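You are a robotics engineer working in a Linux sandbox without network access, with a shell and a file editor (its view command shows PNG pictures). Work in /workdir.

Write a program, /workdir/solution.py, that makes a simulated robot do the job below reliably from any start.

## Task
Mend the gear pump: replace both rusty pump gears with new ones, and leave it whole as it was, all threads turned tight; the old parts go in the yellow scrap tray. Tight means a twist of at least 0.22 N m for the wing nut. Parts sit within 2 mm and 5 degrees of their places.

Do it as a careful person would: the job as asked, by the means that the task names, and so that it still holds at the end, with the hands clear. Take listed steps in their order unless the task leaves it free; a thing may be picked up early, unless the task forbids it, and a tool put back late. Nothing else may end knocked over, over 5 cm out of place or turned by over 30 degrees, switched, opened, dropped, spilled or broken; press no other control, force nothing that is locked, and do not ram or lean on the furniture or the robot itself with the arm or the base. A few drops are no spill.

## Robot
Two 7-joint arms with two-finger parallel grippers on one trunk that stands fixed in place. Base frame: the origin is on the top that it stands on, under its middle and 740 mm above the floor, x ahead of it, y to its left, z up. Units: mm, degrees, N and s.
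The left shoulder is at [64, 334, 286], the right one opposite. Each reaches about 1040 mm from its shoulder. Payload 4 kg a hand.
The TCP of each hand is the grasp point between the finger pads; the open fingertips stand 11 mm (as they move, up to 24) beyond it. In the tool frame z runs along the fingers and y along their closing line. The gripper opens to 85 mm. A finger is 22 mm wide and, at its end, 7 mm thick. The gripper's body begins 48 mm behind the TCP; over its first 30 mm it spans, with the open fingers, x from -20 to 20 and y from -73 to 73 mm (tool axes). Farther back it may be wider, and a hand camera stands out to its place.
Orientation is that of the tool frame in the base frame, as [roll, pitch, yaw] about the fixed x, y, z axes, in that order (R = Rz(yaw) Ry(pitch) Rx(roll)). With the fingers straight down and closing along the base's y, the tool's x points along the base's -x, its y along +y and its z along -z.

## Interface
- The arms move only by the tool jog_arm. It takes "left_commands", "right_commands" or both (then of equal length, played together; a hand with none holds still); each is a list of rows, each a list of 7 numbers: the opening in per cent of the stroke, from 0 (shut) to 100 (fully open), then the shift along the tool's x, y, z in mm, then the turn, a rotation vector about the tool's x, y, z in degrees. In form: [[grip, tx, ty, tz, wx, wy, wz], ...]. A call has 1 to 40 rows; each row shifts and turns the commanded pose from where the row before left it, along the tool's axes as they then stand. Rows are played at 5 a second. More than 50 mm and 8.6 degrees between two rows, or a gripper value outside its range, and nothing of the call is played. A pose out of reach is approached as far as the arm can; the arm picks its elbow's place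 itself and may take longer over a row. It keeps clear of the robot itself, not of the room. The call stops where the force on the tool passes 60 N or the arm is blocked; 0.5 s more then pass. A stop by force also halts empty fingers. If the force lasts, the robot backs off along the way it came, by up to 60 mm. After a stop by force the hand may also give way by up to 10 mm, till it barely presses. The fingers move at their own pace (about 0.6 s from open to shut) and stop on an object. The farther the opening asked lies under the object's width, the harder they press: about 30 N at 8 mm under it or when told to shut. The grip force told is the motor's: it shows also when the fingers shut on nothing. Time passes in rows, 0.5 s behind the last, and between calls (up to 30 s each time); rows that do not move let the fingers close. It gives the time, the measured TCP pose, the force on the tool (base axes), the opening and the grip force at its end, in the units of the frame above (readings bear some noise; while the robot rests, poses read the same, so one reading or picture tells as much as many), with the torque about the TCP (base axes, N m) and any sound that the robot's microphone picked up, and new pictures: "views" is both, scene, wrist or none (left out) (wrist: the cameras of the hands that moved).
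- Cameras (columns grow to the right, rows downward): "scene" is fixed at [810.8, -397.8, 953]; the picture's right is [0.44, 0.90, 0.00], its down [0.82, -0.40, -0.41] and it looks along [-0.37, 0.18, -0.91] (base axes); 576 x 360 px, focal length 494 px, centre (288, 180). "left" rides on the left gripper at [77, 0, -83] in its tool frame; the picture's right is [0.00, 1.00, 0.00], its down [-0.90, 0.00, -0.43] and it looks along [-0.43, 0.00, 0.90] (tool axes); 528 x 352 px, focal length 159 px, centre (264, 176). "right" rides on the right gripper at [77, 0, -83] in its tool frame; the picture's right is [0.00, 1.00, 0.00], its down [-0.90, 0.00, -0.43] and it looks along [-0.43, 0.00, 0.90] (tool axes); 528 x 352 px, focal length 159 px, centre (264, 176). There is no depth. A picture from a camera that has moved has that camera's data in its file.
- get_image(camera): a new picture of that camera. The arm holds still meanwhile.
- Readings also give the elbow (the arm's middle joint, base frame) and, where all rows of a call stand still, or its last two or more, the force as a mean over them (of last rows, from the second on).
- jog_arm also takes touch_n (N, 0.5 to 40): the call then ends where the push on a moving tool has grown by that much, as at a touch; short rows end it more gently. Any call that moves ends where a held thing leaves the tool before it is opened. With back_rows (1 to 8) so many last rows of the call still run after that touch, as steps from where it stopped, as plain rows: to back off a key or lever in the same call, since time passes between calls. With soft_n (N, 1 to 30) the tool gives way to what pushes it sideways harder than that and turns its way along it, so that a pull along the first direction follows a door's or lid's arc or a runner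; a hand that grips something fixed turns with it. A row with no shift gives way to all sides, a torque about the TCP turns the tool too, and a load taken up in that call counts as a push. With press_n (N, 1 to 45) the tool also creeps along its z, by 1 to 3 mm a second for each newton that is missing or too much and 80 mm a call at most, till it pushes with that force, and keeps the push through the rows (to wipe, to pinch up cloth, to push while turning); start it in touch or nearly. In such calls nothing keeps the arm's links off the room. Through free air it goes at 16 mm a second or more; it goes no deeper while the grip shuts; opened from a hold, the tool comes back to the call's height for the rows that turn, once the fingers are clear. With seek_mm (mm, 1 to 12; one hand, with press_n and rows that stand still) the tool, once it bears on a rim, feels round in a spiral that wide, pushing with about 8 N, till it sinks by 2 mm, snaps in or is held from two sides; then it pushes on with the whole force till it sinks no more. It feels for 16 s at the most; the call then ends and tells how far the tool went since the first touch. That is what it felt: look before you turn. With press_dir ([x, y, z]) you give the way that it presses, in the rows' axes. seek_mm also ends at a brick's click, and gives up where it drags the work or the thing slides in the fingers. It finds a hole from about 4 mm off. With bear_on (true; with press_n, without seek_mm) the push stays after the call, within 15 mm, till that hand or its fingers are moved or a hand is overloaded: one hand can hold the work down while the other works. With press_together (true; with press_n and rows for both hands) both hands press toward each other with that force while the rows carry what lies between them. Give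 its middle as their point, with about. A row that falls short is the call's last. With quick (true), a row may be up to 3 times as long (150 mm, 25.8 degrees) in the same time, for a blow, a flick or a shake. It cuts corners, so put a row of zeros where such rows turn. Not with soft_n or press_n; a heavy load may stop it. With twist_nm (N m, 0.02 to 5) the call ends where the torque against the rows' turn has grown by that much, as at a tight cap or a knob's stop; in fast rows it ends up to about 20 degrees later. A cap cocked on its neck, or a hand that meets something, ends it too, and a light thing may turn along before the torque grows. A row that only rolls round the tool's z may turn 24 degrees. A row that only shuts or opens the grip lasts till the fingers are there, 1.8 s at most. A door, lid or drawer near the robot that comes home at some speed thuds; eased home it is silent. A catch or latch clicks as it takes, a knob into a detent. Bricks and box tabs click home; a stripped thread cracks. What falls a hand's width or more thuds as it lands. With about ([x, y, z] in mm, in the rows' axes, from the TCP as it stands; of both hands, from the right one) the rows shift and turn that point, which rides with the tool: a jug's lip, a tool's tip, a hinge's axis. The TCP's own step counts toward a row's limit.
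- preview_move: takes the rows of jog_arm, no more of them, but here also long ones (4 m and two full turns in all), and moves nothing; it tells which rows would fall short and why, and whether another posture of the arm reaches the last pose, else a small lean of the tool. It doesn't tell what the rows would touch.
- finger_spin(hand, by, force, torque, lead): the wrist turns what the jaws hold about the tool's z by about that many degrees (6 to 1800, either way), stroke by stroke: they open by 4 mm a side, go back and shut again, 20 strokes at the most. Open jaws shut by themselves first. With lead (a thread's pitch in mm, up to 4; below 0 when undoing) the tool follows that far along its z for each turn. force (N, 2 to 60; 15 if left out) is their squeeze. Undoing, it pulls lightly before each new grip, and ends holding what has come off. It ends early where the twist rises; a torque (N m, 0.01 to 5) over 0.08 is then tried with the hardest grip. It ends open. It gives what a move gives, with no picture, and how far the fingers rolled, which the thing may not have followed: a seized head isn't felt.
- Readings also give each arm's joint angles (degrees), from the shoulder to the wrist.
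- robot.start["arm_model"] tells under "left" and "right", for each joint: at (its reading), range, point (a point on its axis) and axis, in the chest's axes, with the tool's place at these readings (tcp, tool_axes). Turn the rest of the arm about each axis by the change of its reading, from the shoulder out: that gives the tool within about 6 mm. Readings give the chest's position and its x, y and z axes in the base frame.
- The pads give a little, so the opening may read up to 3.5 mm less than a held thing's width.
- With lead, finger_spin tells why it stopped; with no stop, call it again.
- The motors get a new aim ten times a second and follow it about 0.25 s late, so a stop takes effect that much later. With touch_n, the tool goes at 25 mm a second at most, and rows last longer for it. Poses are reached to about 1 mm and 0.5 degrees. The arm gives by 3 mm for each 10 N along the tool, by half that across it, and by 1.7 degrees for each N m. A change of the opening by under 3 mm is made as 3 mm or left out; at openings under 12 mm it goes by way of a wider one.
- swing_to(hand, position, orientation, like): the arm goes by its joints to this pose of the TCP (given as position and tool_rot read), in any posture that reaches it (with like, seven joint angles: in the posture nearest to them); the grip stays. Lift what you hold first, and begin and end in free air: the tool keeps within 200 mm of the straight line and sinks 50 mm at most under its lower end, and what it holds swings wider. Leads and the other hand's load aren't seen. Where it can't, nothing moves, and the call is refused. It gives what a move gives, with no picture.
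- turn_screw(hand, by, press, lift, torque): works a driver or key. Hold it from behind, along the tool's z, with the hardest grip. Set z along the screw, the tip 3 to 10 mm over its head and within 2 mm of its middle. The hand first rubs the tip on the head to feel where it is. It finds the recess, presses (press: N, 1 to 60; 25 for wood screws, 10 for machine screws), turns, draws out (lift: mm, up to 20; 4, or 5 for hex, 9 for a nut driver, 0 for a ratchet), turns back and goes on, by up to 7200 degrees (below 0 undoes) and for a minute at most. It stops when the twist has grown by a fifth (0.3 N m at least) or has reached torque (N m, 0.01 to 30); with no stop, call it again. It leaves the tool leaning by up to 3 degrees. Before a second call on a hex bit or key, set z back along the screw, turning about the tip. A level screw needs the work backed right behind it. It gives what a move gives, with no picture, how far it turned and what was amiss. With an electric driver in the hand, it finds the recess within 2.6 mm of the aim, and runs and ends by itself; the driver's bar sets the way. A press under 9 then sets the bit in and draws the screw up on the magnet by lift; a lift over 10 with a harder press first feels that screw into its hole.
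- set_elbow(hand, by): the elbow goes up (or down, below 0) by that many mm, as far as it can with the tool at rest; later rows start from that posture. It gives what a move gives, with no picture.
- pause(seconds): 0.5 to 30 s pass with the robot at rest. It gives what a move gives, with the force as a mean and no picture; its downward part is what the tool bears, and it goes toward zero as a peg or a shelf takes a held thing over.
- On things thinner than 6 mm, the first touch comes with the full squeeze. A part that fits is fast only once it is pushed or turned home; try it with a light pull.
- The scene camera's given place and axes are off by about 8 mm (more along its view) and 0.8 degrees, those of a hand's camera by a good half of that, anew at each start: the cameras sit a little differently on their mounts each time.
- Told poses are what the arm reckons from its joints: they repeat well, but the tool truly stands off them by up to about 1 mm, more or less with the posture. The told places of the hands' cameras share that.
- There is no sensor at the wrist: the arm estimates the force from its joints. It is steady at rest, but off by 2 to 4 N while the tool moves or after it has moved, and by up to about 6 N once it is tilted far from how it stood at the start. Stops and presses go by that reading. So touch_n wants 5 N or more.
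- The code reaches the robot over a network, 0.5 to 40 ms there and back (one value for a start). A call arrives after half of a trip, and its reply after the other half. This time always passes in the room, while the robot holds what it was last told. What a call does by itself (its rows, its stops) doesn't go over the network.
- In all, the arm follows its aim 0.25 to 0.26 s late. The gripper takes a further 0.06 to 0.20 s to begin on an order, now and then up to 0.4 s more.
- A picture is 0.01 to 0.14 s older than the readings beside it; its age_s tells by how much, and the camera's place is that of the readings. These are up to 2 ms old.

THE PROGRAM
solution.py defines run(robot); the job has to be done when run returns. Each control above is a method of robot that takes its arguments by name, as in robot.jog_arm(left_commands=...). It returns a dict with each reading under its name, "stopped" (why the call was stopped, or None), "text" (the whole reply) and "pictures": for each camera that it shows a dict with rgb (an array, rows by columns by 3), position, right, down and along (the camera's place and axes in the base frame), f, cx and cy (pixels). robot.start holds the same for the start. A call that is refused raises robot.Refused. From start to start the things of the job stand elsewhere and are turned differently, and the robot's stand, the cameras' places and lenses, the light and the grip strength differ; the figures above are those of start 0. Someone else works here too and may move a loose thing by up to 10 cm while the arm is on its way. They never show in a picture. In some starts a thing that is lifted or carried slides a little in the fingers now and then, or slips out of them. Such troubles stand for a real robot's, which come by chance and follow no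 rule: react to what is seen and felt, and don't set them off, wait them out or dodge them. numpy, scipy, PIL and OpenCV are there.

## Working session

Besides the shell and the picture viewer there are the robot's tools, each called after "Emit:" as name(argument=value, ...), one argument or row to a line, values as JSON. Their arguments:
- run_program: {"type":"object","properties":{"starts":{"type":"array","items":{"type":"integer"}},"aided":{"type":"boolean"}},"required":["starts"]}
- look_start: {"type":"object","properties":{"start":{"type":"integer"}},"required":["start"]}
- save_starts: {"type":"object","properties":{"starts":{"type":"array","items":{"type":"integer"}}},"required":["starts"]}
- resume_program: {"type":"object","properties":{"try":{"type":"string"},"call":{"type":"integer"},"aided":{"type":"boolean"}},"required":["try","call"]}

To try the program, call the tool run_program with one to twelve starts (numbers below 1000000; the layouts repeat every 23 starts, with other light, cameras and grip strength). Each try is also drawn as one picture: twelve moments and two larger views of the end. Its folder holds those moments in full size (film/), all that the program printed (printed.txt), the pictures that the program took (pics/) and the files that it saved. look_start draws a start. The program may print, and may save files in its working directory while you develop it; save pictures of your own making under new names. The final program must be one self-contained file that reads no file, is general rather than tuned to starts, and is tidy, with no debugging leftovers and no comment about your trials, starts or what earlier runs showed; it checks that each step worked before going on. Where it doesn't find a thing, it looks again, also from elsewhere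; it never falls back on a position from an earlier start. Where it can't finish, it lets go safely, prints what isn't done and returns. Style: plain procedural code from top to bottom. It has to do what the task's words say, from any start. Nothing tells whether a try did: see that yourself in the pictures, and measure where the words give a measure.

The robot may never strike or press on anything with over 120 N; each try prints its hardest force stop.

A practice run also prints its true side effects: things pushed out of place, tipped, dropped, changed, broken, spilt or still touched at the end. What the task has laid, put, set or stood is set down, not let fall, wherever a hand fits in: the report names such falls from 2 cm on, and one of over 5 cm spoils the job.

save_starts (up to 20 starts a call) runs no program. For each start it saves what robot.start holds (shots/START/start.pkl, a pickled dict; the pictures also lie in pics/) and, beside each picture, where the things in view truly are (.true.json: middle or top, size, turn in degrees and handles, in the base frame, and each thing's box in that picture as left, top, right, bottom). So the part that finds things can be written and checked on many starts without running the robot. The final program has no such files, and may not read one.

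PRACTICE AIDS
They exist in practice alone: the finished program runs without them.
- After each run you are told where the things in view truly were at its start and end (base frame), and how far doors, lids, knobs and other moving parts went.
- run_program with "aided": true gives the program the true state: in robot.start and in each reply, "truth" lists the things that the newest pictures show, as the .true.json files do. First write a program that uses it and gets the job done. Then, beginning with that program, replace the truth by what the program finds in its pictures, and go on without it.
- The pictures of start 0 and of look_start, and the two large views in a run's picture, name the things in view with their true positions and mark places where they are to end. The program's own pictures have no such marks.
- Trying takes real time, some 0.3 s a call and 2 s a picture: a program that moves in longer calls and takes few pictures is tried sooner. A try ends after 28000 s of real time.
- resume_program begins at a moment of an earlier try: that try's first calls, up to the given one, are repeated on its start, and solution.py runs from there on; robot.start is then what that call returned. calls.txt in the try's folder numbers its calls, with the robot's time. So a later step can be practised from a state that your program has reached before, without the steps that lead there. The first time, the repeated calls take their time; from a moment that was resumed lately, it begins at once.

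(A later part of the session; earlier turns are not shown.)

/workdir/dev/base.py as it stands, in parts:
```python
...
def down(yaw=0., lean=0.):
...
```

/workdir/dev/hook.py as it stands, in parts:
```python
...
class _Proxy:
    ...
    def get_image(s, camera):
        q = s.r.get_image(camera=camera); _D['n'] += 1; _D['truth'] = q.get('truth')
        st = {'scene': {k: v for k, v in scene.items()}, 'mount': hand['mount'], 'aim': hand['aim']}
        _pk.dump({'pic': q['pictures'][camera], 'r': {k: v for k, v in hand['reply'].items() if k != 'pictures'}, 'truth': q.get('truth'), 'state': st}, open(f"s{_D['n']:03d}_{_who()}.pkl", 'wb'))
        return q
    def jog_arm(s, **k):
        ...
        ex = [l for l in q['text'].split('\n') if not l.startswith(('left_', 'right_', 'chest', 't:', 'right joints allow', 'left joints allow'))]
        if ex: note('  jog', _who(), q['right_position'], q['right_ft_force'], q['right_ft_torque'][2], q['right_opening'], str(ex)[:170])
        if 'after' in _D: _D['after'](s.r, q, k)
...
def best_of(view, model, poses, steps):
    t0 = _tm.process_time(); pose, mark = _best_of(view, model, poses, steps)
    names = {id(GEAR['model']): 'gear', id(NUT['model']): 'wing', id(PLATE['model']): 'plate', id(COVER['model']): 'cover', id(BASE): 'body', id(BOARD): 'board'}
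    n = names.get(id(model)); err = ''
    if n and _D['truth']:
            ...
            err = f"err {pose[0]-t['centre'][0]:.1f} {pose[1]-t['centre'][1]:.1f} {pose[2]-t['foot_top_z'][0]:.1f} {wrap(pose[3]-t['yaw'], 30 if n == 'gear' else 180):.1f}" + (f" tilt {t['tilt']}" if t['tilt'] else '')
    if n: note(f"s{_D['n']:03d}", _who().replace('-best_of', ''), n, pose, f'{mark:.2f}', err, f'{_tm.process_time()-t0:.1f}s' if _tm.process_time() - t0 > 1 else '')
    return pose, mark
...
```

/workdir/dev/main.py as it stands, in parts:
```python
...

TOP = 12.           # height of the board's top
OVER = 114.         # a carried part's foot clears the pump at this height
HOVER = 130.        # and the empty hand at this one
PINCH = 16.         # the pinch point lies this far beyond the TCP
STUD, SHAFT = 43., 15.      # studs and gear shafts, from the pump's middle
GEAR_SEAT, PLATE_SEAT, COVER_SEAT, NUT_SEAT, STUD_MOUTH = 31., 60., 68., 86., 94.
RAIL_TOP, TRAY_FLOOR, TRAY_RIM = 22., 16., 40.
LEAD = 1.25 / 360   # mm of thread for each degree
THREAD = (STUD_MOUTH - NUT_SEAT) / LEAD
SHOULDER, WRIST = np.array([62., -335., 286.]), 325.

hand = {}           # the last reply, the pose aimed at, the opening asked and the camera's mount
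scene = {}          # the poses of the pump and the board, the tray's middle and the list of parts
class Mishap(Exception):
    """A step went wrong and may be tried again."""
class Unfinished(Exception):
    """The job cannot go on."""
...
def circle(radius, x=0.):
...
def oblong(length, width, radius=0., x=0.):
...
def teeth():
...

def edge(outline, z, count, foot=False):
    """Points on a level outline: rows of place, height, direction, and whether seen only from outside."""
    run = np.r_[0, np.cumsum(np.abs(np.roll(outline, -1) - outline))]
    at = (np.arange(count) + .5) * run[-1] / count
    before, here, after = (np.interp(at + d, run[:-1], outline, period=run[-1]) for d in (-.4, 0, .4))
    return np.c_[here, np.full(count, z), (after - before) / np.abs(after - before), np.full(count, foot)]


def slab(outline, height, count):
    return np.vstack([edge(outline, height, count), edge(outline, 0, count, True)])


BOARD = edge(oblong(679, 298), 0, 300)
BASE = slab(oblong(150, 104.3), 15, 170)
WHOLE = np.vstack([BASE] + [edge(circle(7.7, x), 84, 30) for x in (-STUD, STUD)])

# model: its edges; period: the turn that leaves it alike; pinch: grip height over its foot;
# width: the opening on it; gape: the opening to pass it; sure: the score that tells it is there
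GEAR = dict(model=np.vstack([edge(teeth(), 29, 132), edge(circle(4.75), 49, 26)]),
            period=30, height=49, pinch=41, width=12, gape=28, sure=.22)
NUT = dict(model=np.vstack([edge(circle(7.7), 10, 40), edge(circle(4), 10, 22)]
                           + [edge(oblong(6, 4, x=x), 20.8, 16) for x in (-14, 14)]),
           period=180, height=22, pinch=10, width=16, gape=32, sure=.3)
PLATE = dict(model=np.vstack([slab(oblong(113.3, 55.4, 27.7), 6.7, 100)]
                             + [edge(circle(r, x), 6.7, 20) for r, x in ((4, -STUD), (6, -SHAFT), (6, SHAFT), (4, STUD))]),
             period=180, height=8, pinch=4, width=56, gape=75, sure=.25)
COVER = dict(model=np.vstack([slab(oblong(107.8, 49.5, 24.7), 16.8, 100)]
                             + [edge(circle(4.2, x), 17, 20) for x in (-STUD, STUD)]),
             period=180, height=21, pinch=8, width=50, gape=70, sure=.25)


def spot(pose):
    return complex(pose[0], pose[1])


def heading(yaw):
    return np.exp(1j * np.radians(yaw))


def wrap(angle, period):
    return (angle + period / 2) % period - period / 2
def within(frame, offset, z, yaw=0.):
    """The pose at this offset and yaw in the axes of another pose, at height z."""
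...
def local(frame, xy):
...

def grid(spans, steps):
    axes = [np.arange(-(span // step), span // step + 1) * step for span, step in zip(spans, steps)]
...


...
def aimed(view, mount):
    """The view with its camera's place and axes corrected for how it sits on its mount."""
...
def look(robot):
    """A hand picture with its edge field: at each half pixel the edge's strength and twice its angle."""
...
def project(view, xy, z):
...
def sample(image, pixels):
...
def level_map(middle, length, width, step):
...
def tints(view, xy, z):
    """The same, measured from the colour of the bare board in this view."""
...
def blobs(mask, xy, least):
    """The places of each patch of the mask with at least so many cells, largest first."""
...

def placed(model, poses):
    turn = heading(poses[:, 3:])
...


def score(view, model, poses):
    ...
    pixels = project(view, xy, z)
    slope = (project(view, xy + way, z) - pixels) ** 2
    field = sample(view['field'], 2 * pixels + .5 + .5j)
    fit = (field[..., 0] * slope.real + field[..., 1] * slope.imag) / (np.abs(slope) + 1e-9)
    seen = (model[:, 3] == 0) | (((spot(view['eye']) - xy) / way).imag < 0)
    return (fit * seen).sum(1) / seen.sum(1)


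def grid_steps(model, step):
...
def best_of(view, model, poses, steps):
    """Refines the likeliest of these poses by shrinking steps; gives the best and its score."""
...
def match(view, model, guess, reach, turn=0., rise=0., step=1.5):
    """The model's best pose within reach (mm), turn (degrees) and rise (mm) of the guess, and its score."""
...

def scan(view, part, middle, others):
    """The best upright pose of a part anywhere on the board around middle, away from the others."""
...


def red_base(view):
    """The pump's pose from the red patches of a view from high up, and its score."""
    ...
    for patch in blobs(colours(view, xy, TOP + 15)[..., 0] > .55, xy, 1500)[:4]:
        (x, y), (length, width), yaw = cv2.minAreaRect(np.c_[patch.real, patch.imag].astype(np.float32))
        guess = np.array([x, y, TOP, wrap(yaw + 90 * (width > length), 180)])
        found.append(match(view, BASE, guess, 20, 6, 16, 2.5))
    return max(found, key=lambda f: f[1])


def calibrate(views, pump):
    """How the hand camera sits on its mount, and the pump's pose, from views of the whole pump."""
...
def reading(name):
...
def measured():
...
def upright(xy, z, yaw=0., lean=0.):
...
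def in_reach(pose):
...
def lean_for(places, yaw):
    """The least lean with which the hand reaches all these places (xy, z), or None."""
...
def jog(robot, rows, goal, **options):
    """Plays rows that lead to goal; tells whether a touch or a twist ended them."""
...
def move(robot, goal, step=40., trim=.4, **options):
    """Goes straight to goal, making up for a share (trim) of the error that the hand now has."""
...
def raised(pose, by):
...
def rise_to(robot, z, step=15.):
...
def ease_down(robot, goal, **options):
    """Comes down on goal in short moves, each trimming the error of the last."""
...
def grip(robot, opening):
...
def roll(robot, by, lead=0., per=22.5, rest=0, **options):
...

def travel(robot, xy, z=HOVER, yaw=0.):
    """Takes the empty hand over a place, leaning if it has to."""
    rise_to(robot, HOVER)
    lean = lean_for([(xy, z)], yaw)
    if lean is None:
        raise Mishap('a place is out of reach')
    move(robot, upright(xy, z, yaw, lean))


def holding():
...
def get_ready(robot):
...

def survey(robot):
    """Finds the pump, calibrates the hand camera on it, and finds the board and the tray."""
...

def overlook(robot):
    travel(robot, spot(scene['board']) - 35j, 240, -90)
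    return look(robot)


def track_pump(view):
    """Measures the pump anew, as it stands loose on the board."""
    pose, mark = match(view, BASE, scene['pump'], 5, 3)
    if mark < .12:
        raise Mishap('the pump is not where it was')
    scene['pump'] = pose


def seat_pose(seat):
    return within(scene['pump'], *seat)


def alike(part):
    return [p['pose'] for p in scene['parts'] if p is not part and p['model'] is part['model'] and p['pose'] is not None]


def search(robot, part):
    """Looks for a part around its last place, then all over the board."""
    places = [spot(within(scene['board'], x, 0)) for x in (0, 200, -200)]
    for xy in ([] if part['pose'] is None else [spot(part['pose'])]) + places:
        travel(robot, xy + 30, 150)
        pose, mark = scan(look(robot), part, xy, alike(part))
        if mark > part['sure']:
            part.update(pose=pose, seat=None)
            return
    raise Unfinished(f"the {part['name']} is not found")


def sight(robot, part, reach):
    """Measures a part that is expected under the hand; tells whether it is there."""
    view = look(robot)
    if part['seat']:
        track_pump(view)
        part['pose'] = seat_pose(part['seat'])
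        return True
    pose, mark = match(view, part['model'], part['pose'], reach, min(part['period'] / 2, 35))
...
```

View /workdir/v/m.png

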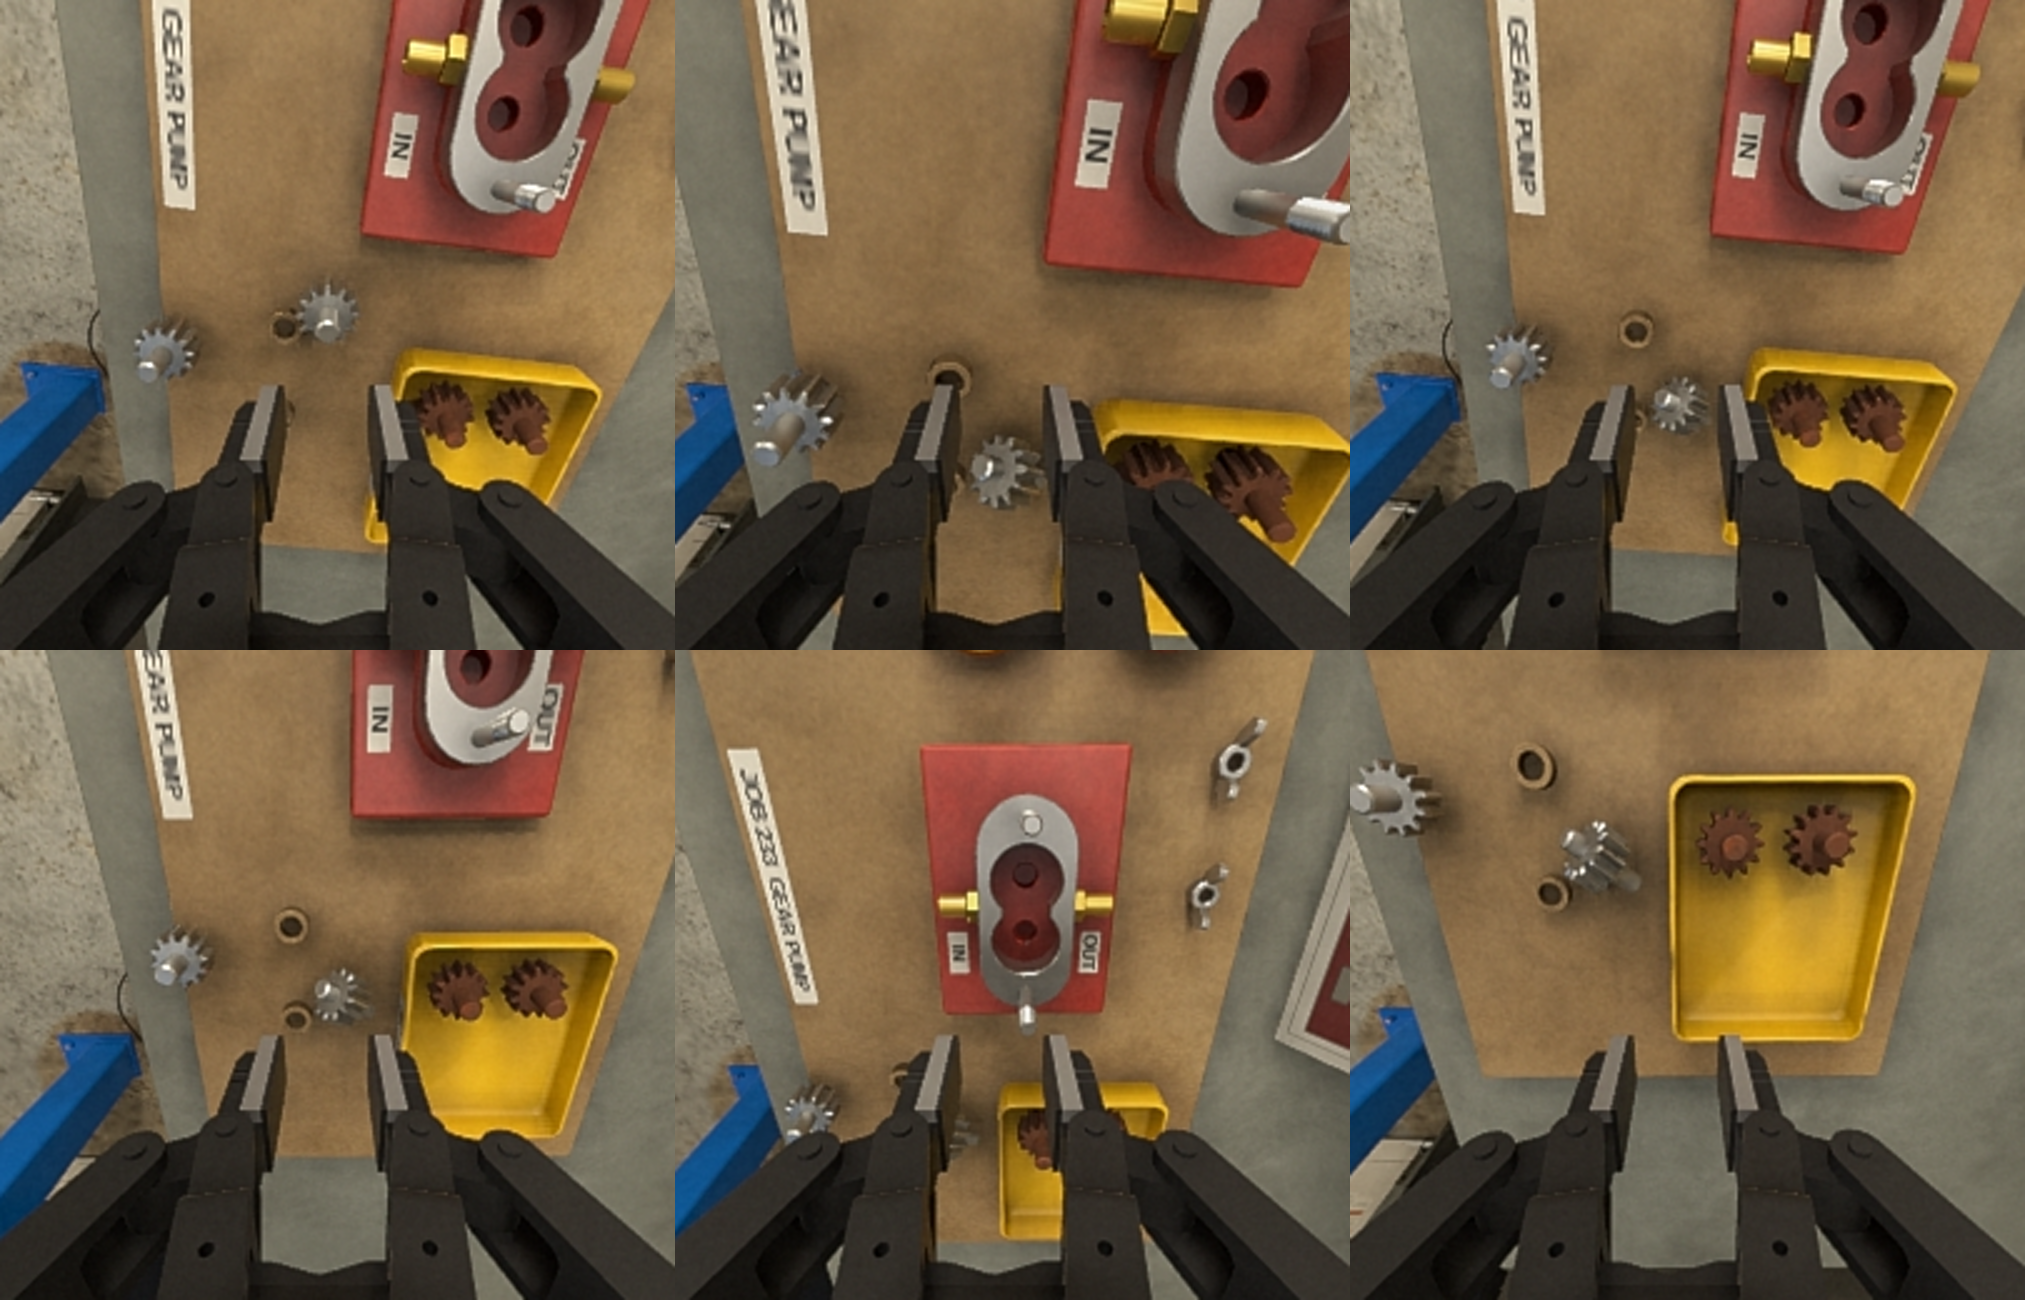

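```bash
cd /workdir/dev; cp main.py main_v1.py; python - <<'E'
s=open('main.py').read()
a=s.index('TOP = 12.'); b=s.index('hand = {}')
s=s[:a]+'''TOP = 12.           # height of the board's top
OVER = 114.         # a carried part's foot clears the pump at this height
HOVER = 130.        # and the empty hand at this one
PINCH = 16.         # the pinch point lies this far beyond the TCP
STUD, SHAFT = 43., 15.      # studs and gear shafts, from the pump's middle
GEAR_SEAT, PLATE_SEAT, COVER_SEAT, NUT_SEAT, STUD_MOUTH, STUD_TOP = 31., 60., 68., 86., 93.5, 100.
RAIL_TOP, BASE_TOP, TRAY_FLOOR, TRAY_RIM = 22., 28., 16., 40.
LEAD = 1.25 / 360   # mm of thread for each degree
THREAD = (STUD_MOUTH - NUT_SEAT) / LEAD
SHOULDER, WRIST = np.array([62., -335., 286.]), 325.

'''+s[b:]
a=s.index('def edge('); b=s.index('def spot(')
s=s[:a]+'''def edge(outline, z, count, foot=False):
    """Points on a level outline: rows of place, height, direction, slope and whether seen only from outside."""
    run = np.r_[0, np.cumsum(np.abs(np.roll(outline, -1) - outline))]
    at = (np.arange(count) + .5) * run[-1] / count
    before, here, after = (np.interp(at + d, run[:-1], outline, period=run[-1]) for d in (-.4, 0, .4))
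    return np.c_[here, np.full(count, z), (after - before) / np.abs(after - before), np.zeros(count), np.full(count, foot)]


def ridges(places, low, high):
    """Points on plumb lines through these places."""
    return np.array([[place, z, 0, 1, 0] for place in places for z in np.arange(low + 1.25, high, 2.5)], complex)


def slab(outline, height, count):
    return np.vstack([edge(outline, height, count), edge(outline, 0, count, True)])


def lying(edges, drums, centre, tilt, width, rights_by):
    """The stance of a part that is tipped over by tilt, with the edges that its drums do not hide from above."""
    turn = Rotation.from_euler('y', -tilt, degrees=True)
    points, ways = (np.c_[edges[:, k].real, edges[:, k].imag, edges[:, k + 1].real] for k in (0, 2))
    x, y, z = (points[:, None] + np.outer(np.arange(3, 50), turn.inv().apply([0, 0, 1]))).T
    hidden = np.any([(np.hypot(x, y) < radius) & (low < z) & (z < high) for radius, low, high in drums], axis=(0, 1))
    points, ways = turn.apply(points - [0, 0, centre]), turn.apply(ways)
    heights = points[:, 2] - points[:, 2].min()
    model = np.c_[points @ [1, 1j, 0], heights, ways @ [1, 1j, 0], ways[:, 2], np.zeros(len(edges))]
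    return dict(model=model[~hidden & (np.abs(ways[:, 2]) < .85)], tilt=tilt, rights_by=rights_by, period=360,
                height=heights.max(), pinch=max(-points[:, 2].min(), 8.5), width=width, gape=width + 14)


BOARD = edge(oblong(679, 298), 0, 300)
BASE = slab(oblong(150, 104.3), 15, 170)
WHOLE = np.vstack([BASE] + [edge(circle(7.7, x), 84, 30) for x in (-STUD, STUD)])
STUDS = np.vstack([BASE[np.abs(BASE[:, 2].real) > .9][::2]] + [edge(circle(3.2, x), 88, 40) for x in (-STUD, STUD)])
POCKETS = np.vstack([edge(circle(17.6, x), 47.6, 50) for x in (-SHAFT, SHAFT)])
OPENED = np.vstack([STUDS, edge(oblong(106.5, 47.5, 23.7), 47.6, 80),
                    POCKETS[np.abs(np.abs(POCKETS[:, 0].real) + 1j * POCKETS[:, 0].imag - SHAFT) > 17.4]])

GEAR_EDGES = np.vstack([edge(teeth() * np.exp(1j * np.pi / 12), z, 96) for z in (9, 29)]
                       + [edge(circle(5.3), z, 16) for z in (0, 49)]
                       + [ridges(16.2 * np.exp(1j * np.pi * (np.arange(12) + .5) / 6), 9, 29)]
                       + [ridges((6j, -6j), *span) for span in ((0, 9), (29, 49))])
GEAR_DRUMS = (14.5, 9, 29), (5.5, 0, 49)
NUT_EDGES = np.vstack([edge(circle(radius), z, 4 * int(radius)) for radius in (4, 8) for z in (0, 10)]
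                      + [edge(1j * oblong(7, 4, x=x), 21, 12) for x in (-14.5, 14.5)]
                      + [ridges((8j, -8j), 0, 6), ridges((11j, -11j, 18j, -18j), 10, 21)])
NUT_DRUMS = (7.5, 0, 10),

# A kind of part has its stances, the upright one first. Of each stance, model: its edges; period: the
# turn that leaves it alike; pinch: the grip's height; width: the opening on it; gape: the opening to pass it.
# Of each kind, sure: the score that tells it is there; seats: where it sits in the pump.
GEAR = dict(stances=[dict(model=np.vstack([edge(teeth(), 29, 132), edge(circle(4.75), 49, 26)]),
                          tilt=0, period=30, height=49, pinch=41, width=12, gape=28)]
            + [lying(GEAR_EDGES, GEAR_DRUMS, 19, tilt, 33, by) for tilt, by in ((39, 39), (90, 51), (119, 29))],
            sure=.2, seats=[(x, z) for x in (-SHAFT, SHAFT) for z in (GEAR_SEAT, GEAR_SEAT + 9, GEAR_SEAT + 20)])
NUT = dict(stances=[dict(model=np.vstack([edge(circle(7.7), 10, 40), edge(circle(4), 10, 22)]
                                         + [edge(oblong(6, 4, x=x), 20.8, 16) for x in (-14, 14)]),
                         tilt=0, period=180, height=22, pinch=10, width=16, gape=32)]
           + [lying(NUT_EDGES, NUT_DRUMS, 15, tilt, 37, by) for tilt, by in ((90, 57), (117, 29))],
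           sure=.28, seats=[(x, STUD_MOUTH) for x in (-STUD, STUD)])
PLATE = dict(stances=[dict(model=np.vstack([slab(oblong(113.3, 55.4, 27.7), 6.7, 100)]
                                           + [edge(circle(4, x), 6.7, 20) for x in (-STUD, STUD)]
                                           + [edge(circle(6, x), 6.7, 20) for x in (-SHAFT, SHAFT)]),
                           tilt=0, period=180, height=8, pinch=4.5, width=56, gape=75)],
             sure=.22, seats=[(0, PLATE_SEAT)], rails=-165 - 10j)
COVER = dict(stances=[dict(model=np.vstack([slab(oblong(107.8, 49.5, 24.7), 16.8, 100)]
                                           + [edge(circle(4.2, x), 17, 20) for x in (-STUD, STUD)]),
                           tilt=0, period=180, height=21, pinch=8, width=50, gape=70)],
             sure=.22, seats=[(0, COVER_SEAT)], rails=-165 + 74j)

# Ranges of redness and of yellowness, measured from the colour of the board.
STEEL, RUST, BRONZE, RED = ((-1, -.08), (-1, -.1)), ((.08, .42), (-.45, .3)), ((-.25, .3), (-.3, .7)), ((.2, 2), (-1, .2))


'''+s[b:]
s=s.replace('''def grid(spans''','''def inside(frame, xy, length, width):
    offset = local(frame, xy)
    return (np.abs(offset.real) < length / 2) & (np.abs(offset.imag) < width / 2)


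def grid(spans''')
s=s.replace("slope = (project(view, xy + way, z) - pixels) ** 2","slope = (project(view, xy + way, z + model[:, 3].real) - pixels) ** 2")
s=s.replace("seen = (model[:, 3] == 0) | (((spot(view['eye']) - xy) / way).imag < 0)","seen = (model[:, 4] == 0) | (((spot(view['eye']) - xy) * way.conj()).imag < 0)")
a=s.index('def scan('); b=s.index('def red_base(')
s=s[:a]+'''def ground(xy):
    """The height of what a small loose part would lie on at these places."""
    z = np.where(inside(scene['board'], xy, 680, 300), TOP, 0.)
    z[inside(scene['tray'], xy, 144, 114)] = TRAY_FLOOR
    z[inside(scene['pump'], xy, 150, 104)] = BASE_TOP
    z[inside(scene['pump'], xy, 106, 48)] = PLATE_SEAT
    for part in scene['parts']:
        if 'rails' in part and part['pose'] is not None:
            z = np.where(inside(part['pose'], xy, 108, 50), np.maximum(z, part['pose'][2] + min(part['height'], 18)), z)
    return z


def scan(view, part, middle, length, width, shunned):
    """The likeliest stance, pose and score of a part around middle, away from the shunned places."""
    big = 'rails' in part
    xy = level_map(middle, length, width, 3 if big else 2)
    z = np.full(xy.shape, RAIL_TOP - 3) if big else ground(xy)
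    eye_z = z + part['stances'][0]['model'][0, 1].real
    low, high = np.array(part['colour']).T
    tint = tints(view, xy, eye_z)[..., :2]
    coloured = cv2.blur(((low < tint) & (tint < high)).all(2).astype(np.float32), (9, 9))
    edges = cv2.blur(np.linalg.norm(sample(view['field'], 2 * project(view, xy, eye_z)), axis=2), (9, 9))
    keep = inside(scene['board'], xy, 840, 380) & (coloured > .5 if big else (coloured > .15) & (edges > .12))
    for place in shunned:
        keep &= np.abs(xy - place) > 18
    places = np.c_[xy.real[keep], xy.imag[keep], z[keep]]
    seats = [seat_pose(seat)[:3] for seat in part['seats'] if all(abs(spot(seat_pose(seat)) - p) > 18 for p in shunned)]
    seats = np.reshape([seat for seat in seats if abs(spot(seat) - middle) < length / 2], (-1, 3))
    found = [(None, None, 0.)]
    for stance in part['stances']:
        steps = grid_steps(stance['model'], 3 if big else 2) * [1, 1, 2 * big, 1]
        tried = places if stance['tilt'] else np.vstack([places, seats])
        yaws = np.arange(0, stance['period'], steps[3])
        if len(tried):
            poses = np.c_[np.repeat(tried, len(yaws), 0), np.tile(yaws, len(tried))]
            found.append((stance, *best_of(view, stance['model'], poses, steps)))
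    return max(found, key=lambda f: f[2])


'''+s[b:]
s=s.replace('''def travel(robot, xy, z=HOVER, yaw=0.):
    """Takes the empty hand over a place, leaning if it has to."""
    rise_to(robot, HOVER)
    lean = lean_for([(xy, z)], yaw)
    if lean is None:
        raise Mishap('a place is out of reach')
    move(robot, upright(xy, z, yaw, lean))
''','''def travel(robot, xy, z, yaw):
    """Takes the empty hand over a place, leaning if it has to."""
    rise_to(robot, HOVER)
    lean = lean_for([(xy, z)], yaw)
    if lean is None:
        raise Mishap('a place is out of reach')
    move(robot, upright(xy, z, yaw, lean))


def facing(xy, yaw=0., period=180):
    """The hand's handiest yaw at a place for a thing turned so; the half turn if that is past the wrist's range."""
    handy = -180 if abs(xy - spot(SHOULDER)) > 340 else -50
    yaws = wrap(yaw, period) + period * np.arange(-12, 13)
    yaws = yaws[(yaws > -285) & (yaws < 25)]
    return min(yaws, key=lambda y: abs(y - handy)) if len(yaws) else facing(xy, yaw, 180)


def peer(robot, xy, yaw=None, z=HOVER):
    """A view of a place from nearly straight above, as far as the arm reaches."""
    yaw = facing(xy) if yaw is None else yaw
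    rise_to(robot, HOVER)
    for aside in (62, 30, 0):
        for lean in sorted(range(-14, 31, 2), key=abs):
            pose = upright(xy + (aside - 1.8 * lean) * heading(yaw), z, yaw, lean)
            if in_reach(pose):
                move(robot, pose)
                return look(robot)
    travel(robot, spot(SHOULDER) + 520 * np.exp(1j * np.angle(xy - spot(SHOULDER))), z, yaw)
    return look(robot)
''')
s=s[:s.index('def survey(')]+'''def overlook(robot):
    """Finds the pump roughly from high up; gives the view that shows it."""
    for xy in (500 - 230j, 400 - 350j, 560 - 100j, 350 - 100j):
        travel(robot, xy, 240, -90)
        view = look(robot)
        pose, mark = red_base(view)
        if mark > .2:
            scene['pump'] = np.r_[pose[:2], TOP, pose[3]]
            return view
    raise Unfinished('the pump is not found')


def find_board(view):
    """Finds the board and the tray on it."""
    scene['board'], mark = match(view, BOARD, scene.get('board', scene['pump']), 40, 3, step=2)
    if mark < .08:
        raise Mishap('the board is not found')
    xy = level_map(spot(scene['board']), 900, 500, 3)
    patches = blobs(tints(view, xy, TRAY_RIM)[..., 1] > .5, xy, 600)
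    if not patches:
        raise Mishap('the tray is not found')
    scene['tray'] = outline_pose(patches[0])


def survey(robot):
    """Finds the pump, calibrates the hand camera on it, and finds the board and the tray."""
    views = [overlook(robot)]
    for offset, yaw in ((-110, -90), (110, -90), (0, -90), (0, -180), (0, -270), (0, 0)):
        travel(robot, spot(within(scene['pump'], offset, 0)), HOVER, yaw)
        views.append(look(robot))
    mount, pump, mark = calibrate(views, scene['pump'])
    if mark < .25:
        raise Mishap('the views of the pump do not agree')
    hand['mount'], scene['pump'] = mount, pump
    find_board(aimed(views[0], mount))


def pump_stays(view):
    pose, mark = match(view, BASE, scene['pump'], 9, 4, step=2)
    return mark > .12 and abs(spot(pose) - spot(scene['pump'])) < 4.5 and abs(pose[3] - scene['pump'][3]) < 2


def find_pump(robot):
    """Measures the pump anew, as it stands loose on the board; gives the view."""
    covered = any('rails' in part and part['seat'] for part in scene['parts'])
    for _ in range(3):
        view = peer(robot, spot(scene['pump']), facing(spot(scene['pump']), scene['pump'][3]))
        rough, mark = match(view, BASE, scene['pump'], 16, 12, step=2)
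        if mark > .22:
            scene['pump'] = match(view, STUDS if covered else OPENED, rough, 2, 1, step=1)[0]
            for part in scene['parts']:
                if part['seat']:
                    part['pose'] = seat_pose(part['seat'])
            return view
        find_board(overlook(robot))
    raise Mishap('the pump is not seen well')


def search(robot, part):
    """Looks for a part in any stance, around its last place and then all over the board."""
    rounds = [[spot(within(scene['board'], x + y, 0)) for x in (-230, 0, 230)] for y in (-40j, 60j)]
    if part['pose'] is not None:
        rounds.insert(0, [spot(part['pose'])])
    part.update(pose=None, seat=None)
    known = [spot(p['pose']) for p in scene['parts'] if p['pose'] is not None and 'rails' not in p and 'rails' not in part]
    refuted = []
    for places in rounds:
        views = [peer(robot, xy + 30 * heading(facing(xy) + 180), facing(xy), 170) for xy in places]
        for _ in range(3):
            hints = [scan(view, part, xy, 260, 320, known + refuted) for view, xy in zip(views, places)]
            _, hint, mark = max(hints, key=lambda f: f[2])
            if mark < .5 * part['sure']:
                break
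            stance, pose, mark = scan(peer(robot, spot(hint)), part, spot(hint), 60, 60, known)
            if mark > part['sure']:
                part.update(stance, pose=pose)
                return
            refuted.append(spot(hint))
    raise Unfinished(f"the {part['name']} is not found")


def sight(robot, part, sure=1.):
    """Measures a part from straight above its last place; tells whether it is there."""
    if part['pose'] is None:
        return False
    xy = spot(part['pose'])
    view = peer(robot, xy, facing(xy, part['pose'][3], part['period']))
    pose, mark = match(view, part['model'], part['pose'], 6, min(part['period'] / 2, 30))
    if mark > sure * part['sure']:
        part['pose'] = pose
    return mark > sure * part['sure']


def bare_spot(robot, part, wish):
    """A pose on the bare board near the wished one, with room for the hand."""
    view = look(robot)
    xy = spot(scene['board']) + level_map(0, 620, 240, 2) * heading(scene['board'][3])
    odd = (np.abs(tints(view, xy, TOP)) > [.09, .15, .5]).any(2)
    room = 2 * cv2.distanceTransform(1 - odd.astype(np.uint8), cv2.DIST_L2, 5)
    good = (room > 22) & ~inside(scene['pump'], xy, 280, 206) & (local(scene['board'], xy).real > -80)
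    for other in scene['parts']:
        if other is not part and other['pose'] is not None and not other['seat']:
            good &= np.abs(xy - spot(other['pose'])) > 65
    if not good.any():
        raise Mishap('no bare place is in view')
    best = xy[good][np.abs(xy[good] - spot(wish)).argmin()]
    return np.array([best.real, best.imag, TOP, wish[3]])


def tray_spot(robot):
    """A pose on the tray's floor, clear of its walls and of what lies in it."""
    view = look(robot)
    xy = level_map(spot(scene['tray']), 400, 400, 2)
    yellow = (tints(view, xy, TRAY_FLOOR)[..., 1] > .4) & (tints(view, xy, TRAY_RIM)[..., 1] > .4)
    room = 2 * cv2.distanceTransform(yellow.astype(np.uint8), cv2.DIST_L2, 5)
    good = room > np.clip(room.max() - 1, 23, 29)
    if not good.any():
        raise Mishap('no room is seen in the tray')
    best = xy[good][np.abs(xy[good] - spot(SHOULDER)).argmin()]
    return np.array([best.real, best.imag, TRAY_FLOOR, 0.])


# ---------------------------------------------------------------- handling parts

def pick(robot, part, bound_for):
    """Takes a part between the fingers, in whatever stance it is, and notes how it sits there."""
    rise_to(robot, HOVER)
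    hand['opening'] = part['gape']
    if part['seat']:
        find_pump(robot)
    elif not sight(robot, part):
        search(robot, part)
        hand['opening'] = part['gape']
        sight(robot, part)
    xy, foot = spot(part['pose']), part['pose'][2]
    yaw = facing(xy, part['pose'][3], part['period'])
    lean = lean_for([(xy, foot + part['pinch'])] + [(p, OVER + part['pinch']) for p in (xy, bound_for)], yaw)
    if lean is None:
        raise Mishap(f"the {part['name']} is out of reach")
    move(robot, upright(xy, max(HOVER, foot + part['height'] + 14), yaw, lean))
    if move(robot, upright(xy, foot + part['height'] + 14, yaw, lean), 10, touch_n=10):
        raise Mishap(f"the hand met something over the {part['name']}")
    view = look(robot)
    if not (pump_stays(view) if part['seat'] else match(view, part['model'], part['pose'], 3)[1] > .5 * part['sure']):
        raise Mishap(f"the {part['name']} has moved")
    goal = upright(xy, foot + part['pinch'], yaw, lean)
    if ease_down(robot, goal, touch_n=9) and measured()[2] > goal[2] + 4:
        raise Mishap(f"the fingers met something at the {part['name']}")
    grip(robot, 0)
    if abs(reading('opening') - part['width']) > 3.5:
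        raise Mishap(f"the {part['name']} is not gripped well")
    here = measured()
    twist = wrap(part['pose'][3] - here[3], part['period'])
    part['hold'] = np.array([local(here, xy).real, foot - here[2], twist])


def hand_for(part, pose):
    """The hand's pose that has the held part at this pose."""
    along, below, twist = part['hold']
    yaw = pose[3] - twist + part['period'] * round((hand['aim'][3] - pose[3] + twist) / part['period'])
    if part['period'] == 30 or not -285 < yaw < 25:
        yaw = facing(spot(pose), pose[3] - twist, part['period'])
    return upright(spot(pose) - along * heading(yaw), pose[2] - below, yaw, hand['aim'][4])


def carry(robot, part, goal):
    """Lifts the held part straight out and takes it over the goal."""
    level = OVER - part['hold'][1]
    part['seat'] = None
    rise_to(robot, min(hand['aim'][2] + 30, level), 5)
    rise_to(robot, level)
    move(robot, hand_for(part, np.r_[goal[:2], OVER, goal[3]]), 25)
    if not holding():
        raise Mishap(f"the {part['name']} is not in the hand")


def check_hold(view, part):
    """Measures how far the held part has slid down in the fingers."""
    here = measured()
    along, below, twist = part['hold']
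    pose, mark = match(view, part['model'], within(here, along, here[2] + below - 3, twist), 0, 0, 6, .7)
    note('hold', pose[2] - here[2] - below, mark)
    if mark > .15:
        part['hold'][1] = min(pose[2] - here[2], below)


def lower(robot, part, goal, depth):
    """Lowers the held part till it bears; tells how high over the goal it stopped."""
    target = hand_for(part, goal)
    if not move(robot, raised(target, -depth), 2, 0, touch_n=8):
        raise Mishap(f"the {part['name']} met no support")
    return measured()[2] - target[2]


def release(robot, part, pose):
    """Lets go of a part that has been set down."""
    part.update(pose=pose, hold=None)
    grip(robot, part['gape'])
    rise_to(robot, min(hand['aim'][2] + 25, HOVER), 5)
    rise_to(robot, HOVER)


def set_down(robot, part, goal):
    """Sets the held part on a level support, and checks that it stays."""
    carry(robot, part, goal)
    if move(robot, raised(hand_for(part, goal), 14), 10, touch_n=10) or lower(robot, part, goal, 9) > 9:
        raise Mishap(f"something is under the {part['name']}")
    release(robot, part, goal)
    if not sight(robot, part, .6):
        raise Mishap(f"the {part['name']} did not stay where it was set")


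def park(robot, part):
    """Lays the held part aside: on its rails if it has any, else on the bare board."""
    if 'rails' in part:
        goal = within(scene['board'], part['rails'], RAIL_TOP)
    else:
        wish = within(scene['board'], 116j, TOP)
        carry(robot, part, within(wish, -40 - 20j, TOP))
        goal = bare_spot(robot, part, wish)
    set_down(robot, part, goal)


def scrap(robot, part):
    """Sets the held part in the tray."""
    carry(robot, part, np.r_[scene['tray'][:2] - [70, 0], 0, 0])
    set_down(robot, part, tray_spot(robot))


def tip_up(robot, part):
    """Turns the held, lying part by a stage towards upright, with the hand leaning out over the table's edge."""
    wish = within(scene['board'], -100j, TOP, -90)
    carry(robot, part, within(wish, 40, TOP))
    goal = bare_spot(robot, part, wish)
    lean = min(hand['aim'][4] + part['rights_by'], 58) if abs(part['hold'][2]) < 90 else hand['aim'][4]
    carry(robot, part, goal)
    move(robot, upright(spot(goal), hand['aim'][2], hand['aim'][3], lean), 20)
    if move(robot, raised(hand['aim'], TOP + 36 - hand['aim'][2]), 10, touch_n=12):
        raise Mishap(f"something is under the {part['name']}")
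    if not move(robot, raised(hand['aim'], -38), 2, 0, touch_n=7):
        raise Mishap(f"the {part['name']} met no support")
    release(robot, part, goal)
    stance, pose, mark = scan(peer(robot, spot(goal)), part, spot(goal), 70, 70, [])
    if mark > part['sure']:
        part.update(stance, pose=pose)


def pick_upright(robot, part):
    """Takes a part for the pump, first standing it up if it lies."""
    for _ in range(7):
        pick(robot, part, spot(scene['pump']))
        if not part['tilt']:
            return
        tip_up(robot, part)
    raise Mishap(f"the {part['name']} does not stand up")


def fit(robot, part, seat, entry):
    """Lowers the held part into its seat in the pump, which it enters at the height entry."""
    carry(robot, part, seat_pose(seat))
    view = look(robot)
    if not pump_stays(view):
        raise Mishap('the pump has moved')
    check_hold(view, part)
    ease_down(robot, raised(hand_for(part, seat_pose(seat)), entry + 4 - seat[1]), touch_n=9)
    shifts = [0, 1, -1, 1j, -1j, 0, 0, 1.4 + 1.4j, -1.4 - 1.4j, 1.4 - 1.4j, -1.4 + 1.4j, 2.5, -2.5]
    twists = np.array([0, 0, 0, 0, 0, 1, -1, 0, 0, 0, 0, 0, 0]) * (6 if part['period'] == 30 else 1)
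    for attempt, (shift, twist) in enumerate(zip(shifts, twists)):
        goal = seat_pose((seat[0] + shift, seat[1], seat[2] + twist))
        if attempt:
            move(robot, raised(hand['aim'], 4), 3, 0)
            move(robot, raised(hand_for(part, goal), hand['aim'][2] - hand_for(part, goal)[2]), 3, .8)
        if lower(robot, part, goal, 9) < 3.3:
            break
    else:
        raise Mishap(f"the {part['name']} does not go into its seat")
    release(robot, part, seat_pose(seat))
    pose, mark = match(find_pump(robot), part['model'], seat_pose(seat), 2, min(part['period'] / 2, 30))
    if mark < .6 * part['sure']:
        raise Mishap(f"the {part['name']} is not seen in its seat")
    part.update(pose=pose, seat=(seat[0], seat[1], pose[3] - scene['pump'][3]))


def recover(robot, part):
    """Leaves the hand empty and clear after a mishap."""
    if part['hold'] is not None and holding():
        park(robot, part)
        return
    if part['hold'] is not None:
        part.update(pose=within(measured(), 0, TOP), hold=None, seat=None)
    grip(robot, min(max(part['gape'], float(reading('opening')) + 8), 85))
    rise_to(robot, HOVER)


def persist(robot, part, step, *details):
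    """Does a step with a part, starting it over after a mishap."""
    for attempt in range(7):
        try:
            if attempt:
                recover(robot, part)
            return step(robot, part, *details)
        except Mishap as mishap:
            print(f"{part['name']}: {mishap}")
    raise Unfinished(f"the {part['name']} could not be handled")


# ---------------------------------------------------------------- wing nuts

def clasp(robot, nut, yaw):
    """Grips a nut on its stud anew, with the hand at this yaw."""
    grip(robot, 50)
    if abs(yaw - hand['aim'][3]) > 10:
        roll(robot, yaw - hand['aim'][3])
    move(robot, upright(spot(seat_pose(nut['seat'])), NUT_SEAT + nut['out'] * LEAD + nut['pinch'], yaw), 3, .5)
    grip(robot, 0)
    if abs(reading('opening') - nut['width']) > 3:
        raise Mishap('the wing nut is not gripped well')


def come_to_nut(robot, nut, lowest):
    """Measures a nut on its stud and grips it, with the hand's yaw just above lowest."""
    rise_to(robot, HOVER)
    hand['opening'] = 50
    view = find_pump(robot)
    pose, mark = match(view, nut['model'], seat_pose((nut['seat'][0], NUT_SEAT + nut['out'] * LEAD)), 1, 90, step=1)
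    if mark < .6 * nut['sure']:
        raise Mishap('the wing nut is not seen on its stud')
    goal = upright(spot(seat_pose(nut['seat'])), pose[2] + nut['pinch'], (pose[3] - lowest) % 180 + lowest)
    move(robot, raised(goal, HOVER - goal[2]))
    if not pump_stays(look(robot)):
        raise Mishap('the pump has moved')
    if ease_down(robot, goal, touch_n=9):
        raise Mishap('the fingers met something at the wing nut')
    clasp(robot, nut, goal[3])


def turn_nut(robot, nut, by, **options):
    """Turns the gripped nut along its thread, out if by is above zero; tells whether it met resistance."""
    before = hand['aim'][3]
    resisted = roll(robot, by, LEAD, **options)
    nut['out'] = max(nut['out'] + hand['aim'][3] - before, 0)
    return resisted


def comes_free(robot):
    """Pulls lightly on the gripped nut, and stays up if it follows."""
    height, force = measured()[2], reading('ft_force')[2]
    jog(robot, [[0, 0, -1.75, 0, 0, 0]] * 2 + [np.zeros(6)] * 2, raised(hand['aim'], 3.5))
    note('pull', measured()[2] - height, reading('ft_force')[2], force)
    if measured()[2] - height > 1.6 and reading('ft_force')[2] > -8:
        return True
    jog(robot, [[0, 0, 3.5, 0, 0, 0]], raised(hand['aim'], -3.5))
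    return False


def unscrew(robot, nut):
    """Turns a nut off its stud. Its last part goes in small steps, as a loose nut may jam when turned on."""
    come_to_nut(robot, nut, -272)
    while THREAD - nut['out'] > 60:
        by = min(max(-90 - hand['aim'][3], 5), THREAD - 54 - nut['out'])
        if turn_nut(robot, nut, by, twist_nm=.6 if nut['out'] else 1.):
            raise Mishap('the wing nut resists')
        if hand['aim'][3] > -105:
            clasp(robot, nut, hand['aim'][3] - 180)
    for _ in range(40):
        turn_nut(robot, nut, 20, per=10, twist_nm=.6)
        if comes_free(robot):
            note('free at', nut['out'])
            nut['hold'] = np.array([0., -nut['pinch'], 0.])
            return
        if hand['aim'][3] > 0:
            clasp(robot, nut, hand['aim'][3] - 180)
    raise Unfinished('a wing nut does not come off')


def snug(robot, nut):
    """Turns on by degrees till the nut bears firmly; tells whether it does."""
    twists = []
    for _ in range(45):
        twist = reading('ft_torque')[2]
        twists.append(float(twist))
        if twist > .62 and len(twists) > 1:
            note('snug', twists, hand['aim'][3], nut['out'])
            return True
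        turn_nut(robot, nut, -.7 if twist > .35 else -1.5, rest=2)
    note('not snug', twists)
    return False


def screw_on(robot, nut):
    """Turns a nut that rests on its stud down till it is tight."""
    come_to_nut(robot, nut, -160)
    move(robot, raised(hand['aim'], -1.5), 3, 0)
    for stroke in range(30):
        by = -185 - hand['aim'][3]
        if by < -1 and turn_nut(robot, nut, by, per=22.5 if nut['out'] > 500 else 10, twist_nm=.5) and snug(robot, nut):
            break
        if hand['aim'][3] < -170:
            if stroke == 1 and comes_free(robot):
                raise Mishap('the wing nut has not caught its thread')
            clasp(robot, nut, hand['aim'][3] + 180)
    else:
        raise Unfinished('a wing nut does not come tight')
    grip(robot, 50)
    rise_to(robot, HOVER, 10)
    pose, mark = match(find_pump(robot), nut['model'], seat_pose((nut['seat'][0], NUT_SEAT + 3)), 0, 90, 6, 1)
    note('tight', pose, mark)
    if pose[2] > NUT_SEAT + 3.5:
        raise Unfinished('a wing nut is stuck above the cover')


# ---------------------------------------------------------------- the job

def take_off(robot, part):
    if 'out' in part and part['seat']:
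        unscrew(robot, part)
    else:
        pick(robot, part, spot(scene['pump']))
    park(robot, part)


def throw_out(robot, part):
    pick(robot, part, spot(scene['tray']))
    scrap(robot, part)


def put_in(robot, part, seat, entry):
    find_pump(robot)
    pick_upright(robot, part)
    fit(robot, part, seat, entry)


def new_part(name, kind, colour, seat=None, **more):
    part = dict(kind, **kind['stances'][0], name=name, colour=colour, seat=seat, pose=seat and seat_pose(seat), hold=None, **more)
    scene['parts'].append(part)
    return part


def mend(robot):
    get_ready(robot)
    survey(robot)
    nuts = [new_part('wing nut', NUT, STEEL, (x, NUT_SEAT, 0), out=0.) for x in (-STUD, STUD)]
    cover = new_part('cover', COVER, RED, (0, COVER_SEAT, 0))
    plate = new_part('wear plate', PLATE, BRONZE, (0, PLATE_SEAT, 0))
    rusty = [new_part('rusty gear', GEAR, RUST, (x, GEAR_SEAT, 0)) for x in (-SHAFT, SHAFT)]
    fresh = [new_part('new gear', GEAR, STEEL) for _ in range(2)]

    for gear in fresh:
        persist(robot, gear, search)
    for gear in fresh:
        if inside(within(scene['board'], (cover['rails'] + plate['rails']) / 2, 0), spot(gear['pose']), 170, 250):
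            persist(robot, gear, take_off)
    for part in nuts + [cover, plate]:
        persist(robot, part, take_off)
    for gear in rusty:
        persist(robot, gear, throw_out)

    persist(robot, fresh[0], put_in, (-SHAFT, GEAR_SEAT, 0), PLATE_SEAT)
    persist(robot, fresh[1], put_in, (SHAFT, GEAR_SEAT, 15 - fresh[0]['seat'][2]), PLATE_SEAT)
    persist(robot, plate, put_in, (0, PLATE_SEAT, 0), STUD_TOP)
    persist(robot, cover, put_in, (0, COVER_SEAT, 0), STUD_TOP)
    for nut, x in zip(nuts, (-STUD, STUD)):
        persist(robot, nut, put_in, (x, STUD_MOUTH, 0), STUD_TOP)
        nut['out'] = THREAD
        persist(robot, nut, screw_on)
    travel(robot, spot(scene['pump']), 240, -180)


def note(*words):
    pass


def run(robot):
    hand.update(reply=robot.start, opening=85., mount=np.zeros(6))
    hand['aim'] = measured()
    scene['parts'] = []
    try:
        mend(robot)
        print('The pump is mended.')
    except (Mishap, Unfinished) as reason:
        print('Not finished:', reason)
'''
s=s.replace('''def grid(spans''','''def seat_pose(seat):
    return within(scene['pump'], *seat)


def grid(spans''')
s=s.replace('''        (x, y), (length, width), yaw = cv2.minAreaRect(np.c_[patch.real, patch.imag].astype(np.float32))
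        guess = np.array([x, y, TOP, wrap(yaw + 90 * (width > length), 180)])
        found.append(match(view, BASE, guess, 20, 6, 16, 2.5))''','''        found.append(match(view, BASE, outline_pose(patch), 20, 6, 16, 2.5))''')
s=s.replace('''def placed(''','''def outline_pose(patch):
    """The pose on the board of the least oblong around these places."""
    (x, y), (length, width), yaw = cv2.minAreaRect(np.c_[patch.real, patch.imag].astype(np.float32))
    return np.array([x, y, TOP, wrap(yaw + 90 * (width > length), 180)])


def placed(''')
open('main.py','w').write(s)
h=open('hook.py').read()
h=h.replace("""    names = {id(GEAR['model']): 'gear', id(NUT['model']): 'wing', id(PLATE['model']): 'plate', id(COVER['model']): 'cover', id(BASE): 'body', id(BOARD): 'board'}
    n = names.get(id(model)); err = ''""","""    names = {id(st['model']): (n, st['tilt']) for n, k in (('gear', GEAR), ('wing', NUT), ('plate', PLATE), ('cover', COVER)) for st in k['stances']}
    names.update({id(STUDS): ('body', 'S'), id(OPENED): ('body', 'O'), id(BOARD): ('board', 0)})
    n, tl = names.get(id(model), (None, 0)); err = ''""")
h=h.replace("n, pose, f'{mark:.2f}'","n, tl or '', pose, f'{mark:.2f}'")
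h=h.replace("st = {'scene': {k: v for k, v in scene.items()},","st = {'scene': {**scene, 'parts': [{k: v for k, v in p.items() if k not in ('model', 'stances')} for p in scene['parts']]},")
h=h.replace("if ex: note('  jog'","if ex and 'changed by as much as was asked' not in str(ex): note('  jog'")
open('hook.py','w').write(h)
E
cat > p4.py <<'E'
from tv import *
A=[ld(f) for f in files('016_start8')]
ims=[]
for k in (35,33,32,7,9):
    v=A[k]; w=view_of(v); scene['tray']=np.array([689,-140,12,0.]); scene['parts']=[]
    part=dict(GEAR,colour=STEEL); t=time.time()
    mid=spot(w['eye'])+50
    for st in GEAR['stances']:
        s,p,m=scan(w,dict(part,stances=[GEAR['stances'][0],st][(st['tilt']==0):]) if 0 else dict(part,stances=[st]),mid,260,320,[624-334j] if k>30 else [])
        print(k,st['tilt'],len(st['model']),p,'%.2f'%m,'%.1f'%(time.time()-t)); ims.append(draw(w,st['model'],p,250))
sheet(ims,8)
print([(s['tilt'],s['pinch'],s['height']) for s in GEAR['stances']+NUT['stances']])
E
python p4.py
```

```text
35 0 158 [ 640.03 -243.15   12.     16.94] 0.11 0.1
35 39 217 [ 788.99 -155.59   12.    192.91] 0.17 1.1
35 90 193 [ 797.21 -275.15   12.    247.49] 0.19 2.4
35 119 210 [574.09 -69.41  12.    90.12] 0.18 3.8
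33 0 158 [ 489.16 -184.43   60.     -2.85] 0.18 0.1
33 39 217 [ 496.22 -158.63   28.    148.95] 0.20 1.4
33 90 193 [ 491.34 -178.09   60.     39.25] 0.23 3.1
33 119 210 [ 518.2  -151.45   28.     90.26] 0.22 4.8
32 0 158 [ 483.92 -189.4    60.     -3.46] 0.14 0.1
32 39 217 [ 472.82 -154.34   28.    128.44] 0.19 1.6
32 90 193 [ 657.12 -285.82   12.    259.08] 0.21 3.3
32 119 210 [ 480.26 -180.54   60.     89.92] 0.25 5.0
7 0 158 [ 588.5  -246.04   12.      7.35] 0.26 0.1
7 39 217 [ 454.06 -320.82   12.    312.19] 0.21 1.2
7 90 193 [ 495.84 -222.18   28.    264.39] 0.22 2.5
7 119 210 [ 420.42 -300.58   12.    269.04] 0.27 3.8
9 0 158 [ 590.03 -244.97   12.      7.09] 0.71 0.1
9 39 217 [ 585.59 -250.61   12.    231.55] 0.25 1.1
9 90 193 [800.25 -74.81  12.   121.39] 0.20 2.3
9 119 210 [ 797.39 -284.37   12.    270.84] 0.20 3.7
[(0, 41, 49), (39, np.float64(18.029561626156372), np.float64(44.607728828339425)), (90, np.float64(15.746635081836123), np.float64(31.493270163672243)), (119, np.float64(19.080250986570945), np.float64(37.70066455274076)), (0, 10, 22), (90, 8.5, np.float64(15.876883405951382)), (117, 8.5, np.float64(18.68631169587618))]
```

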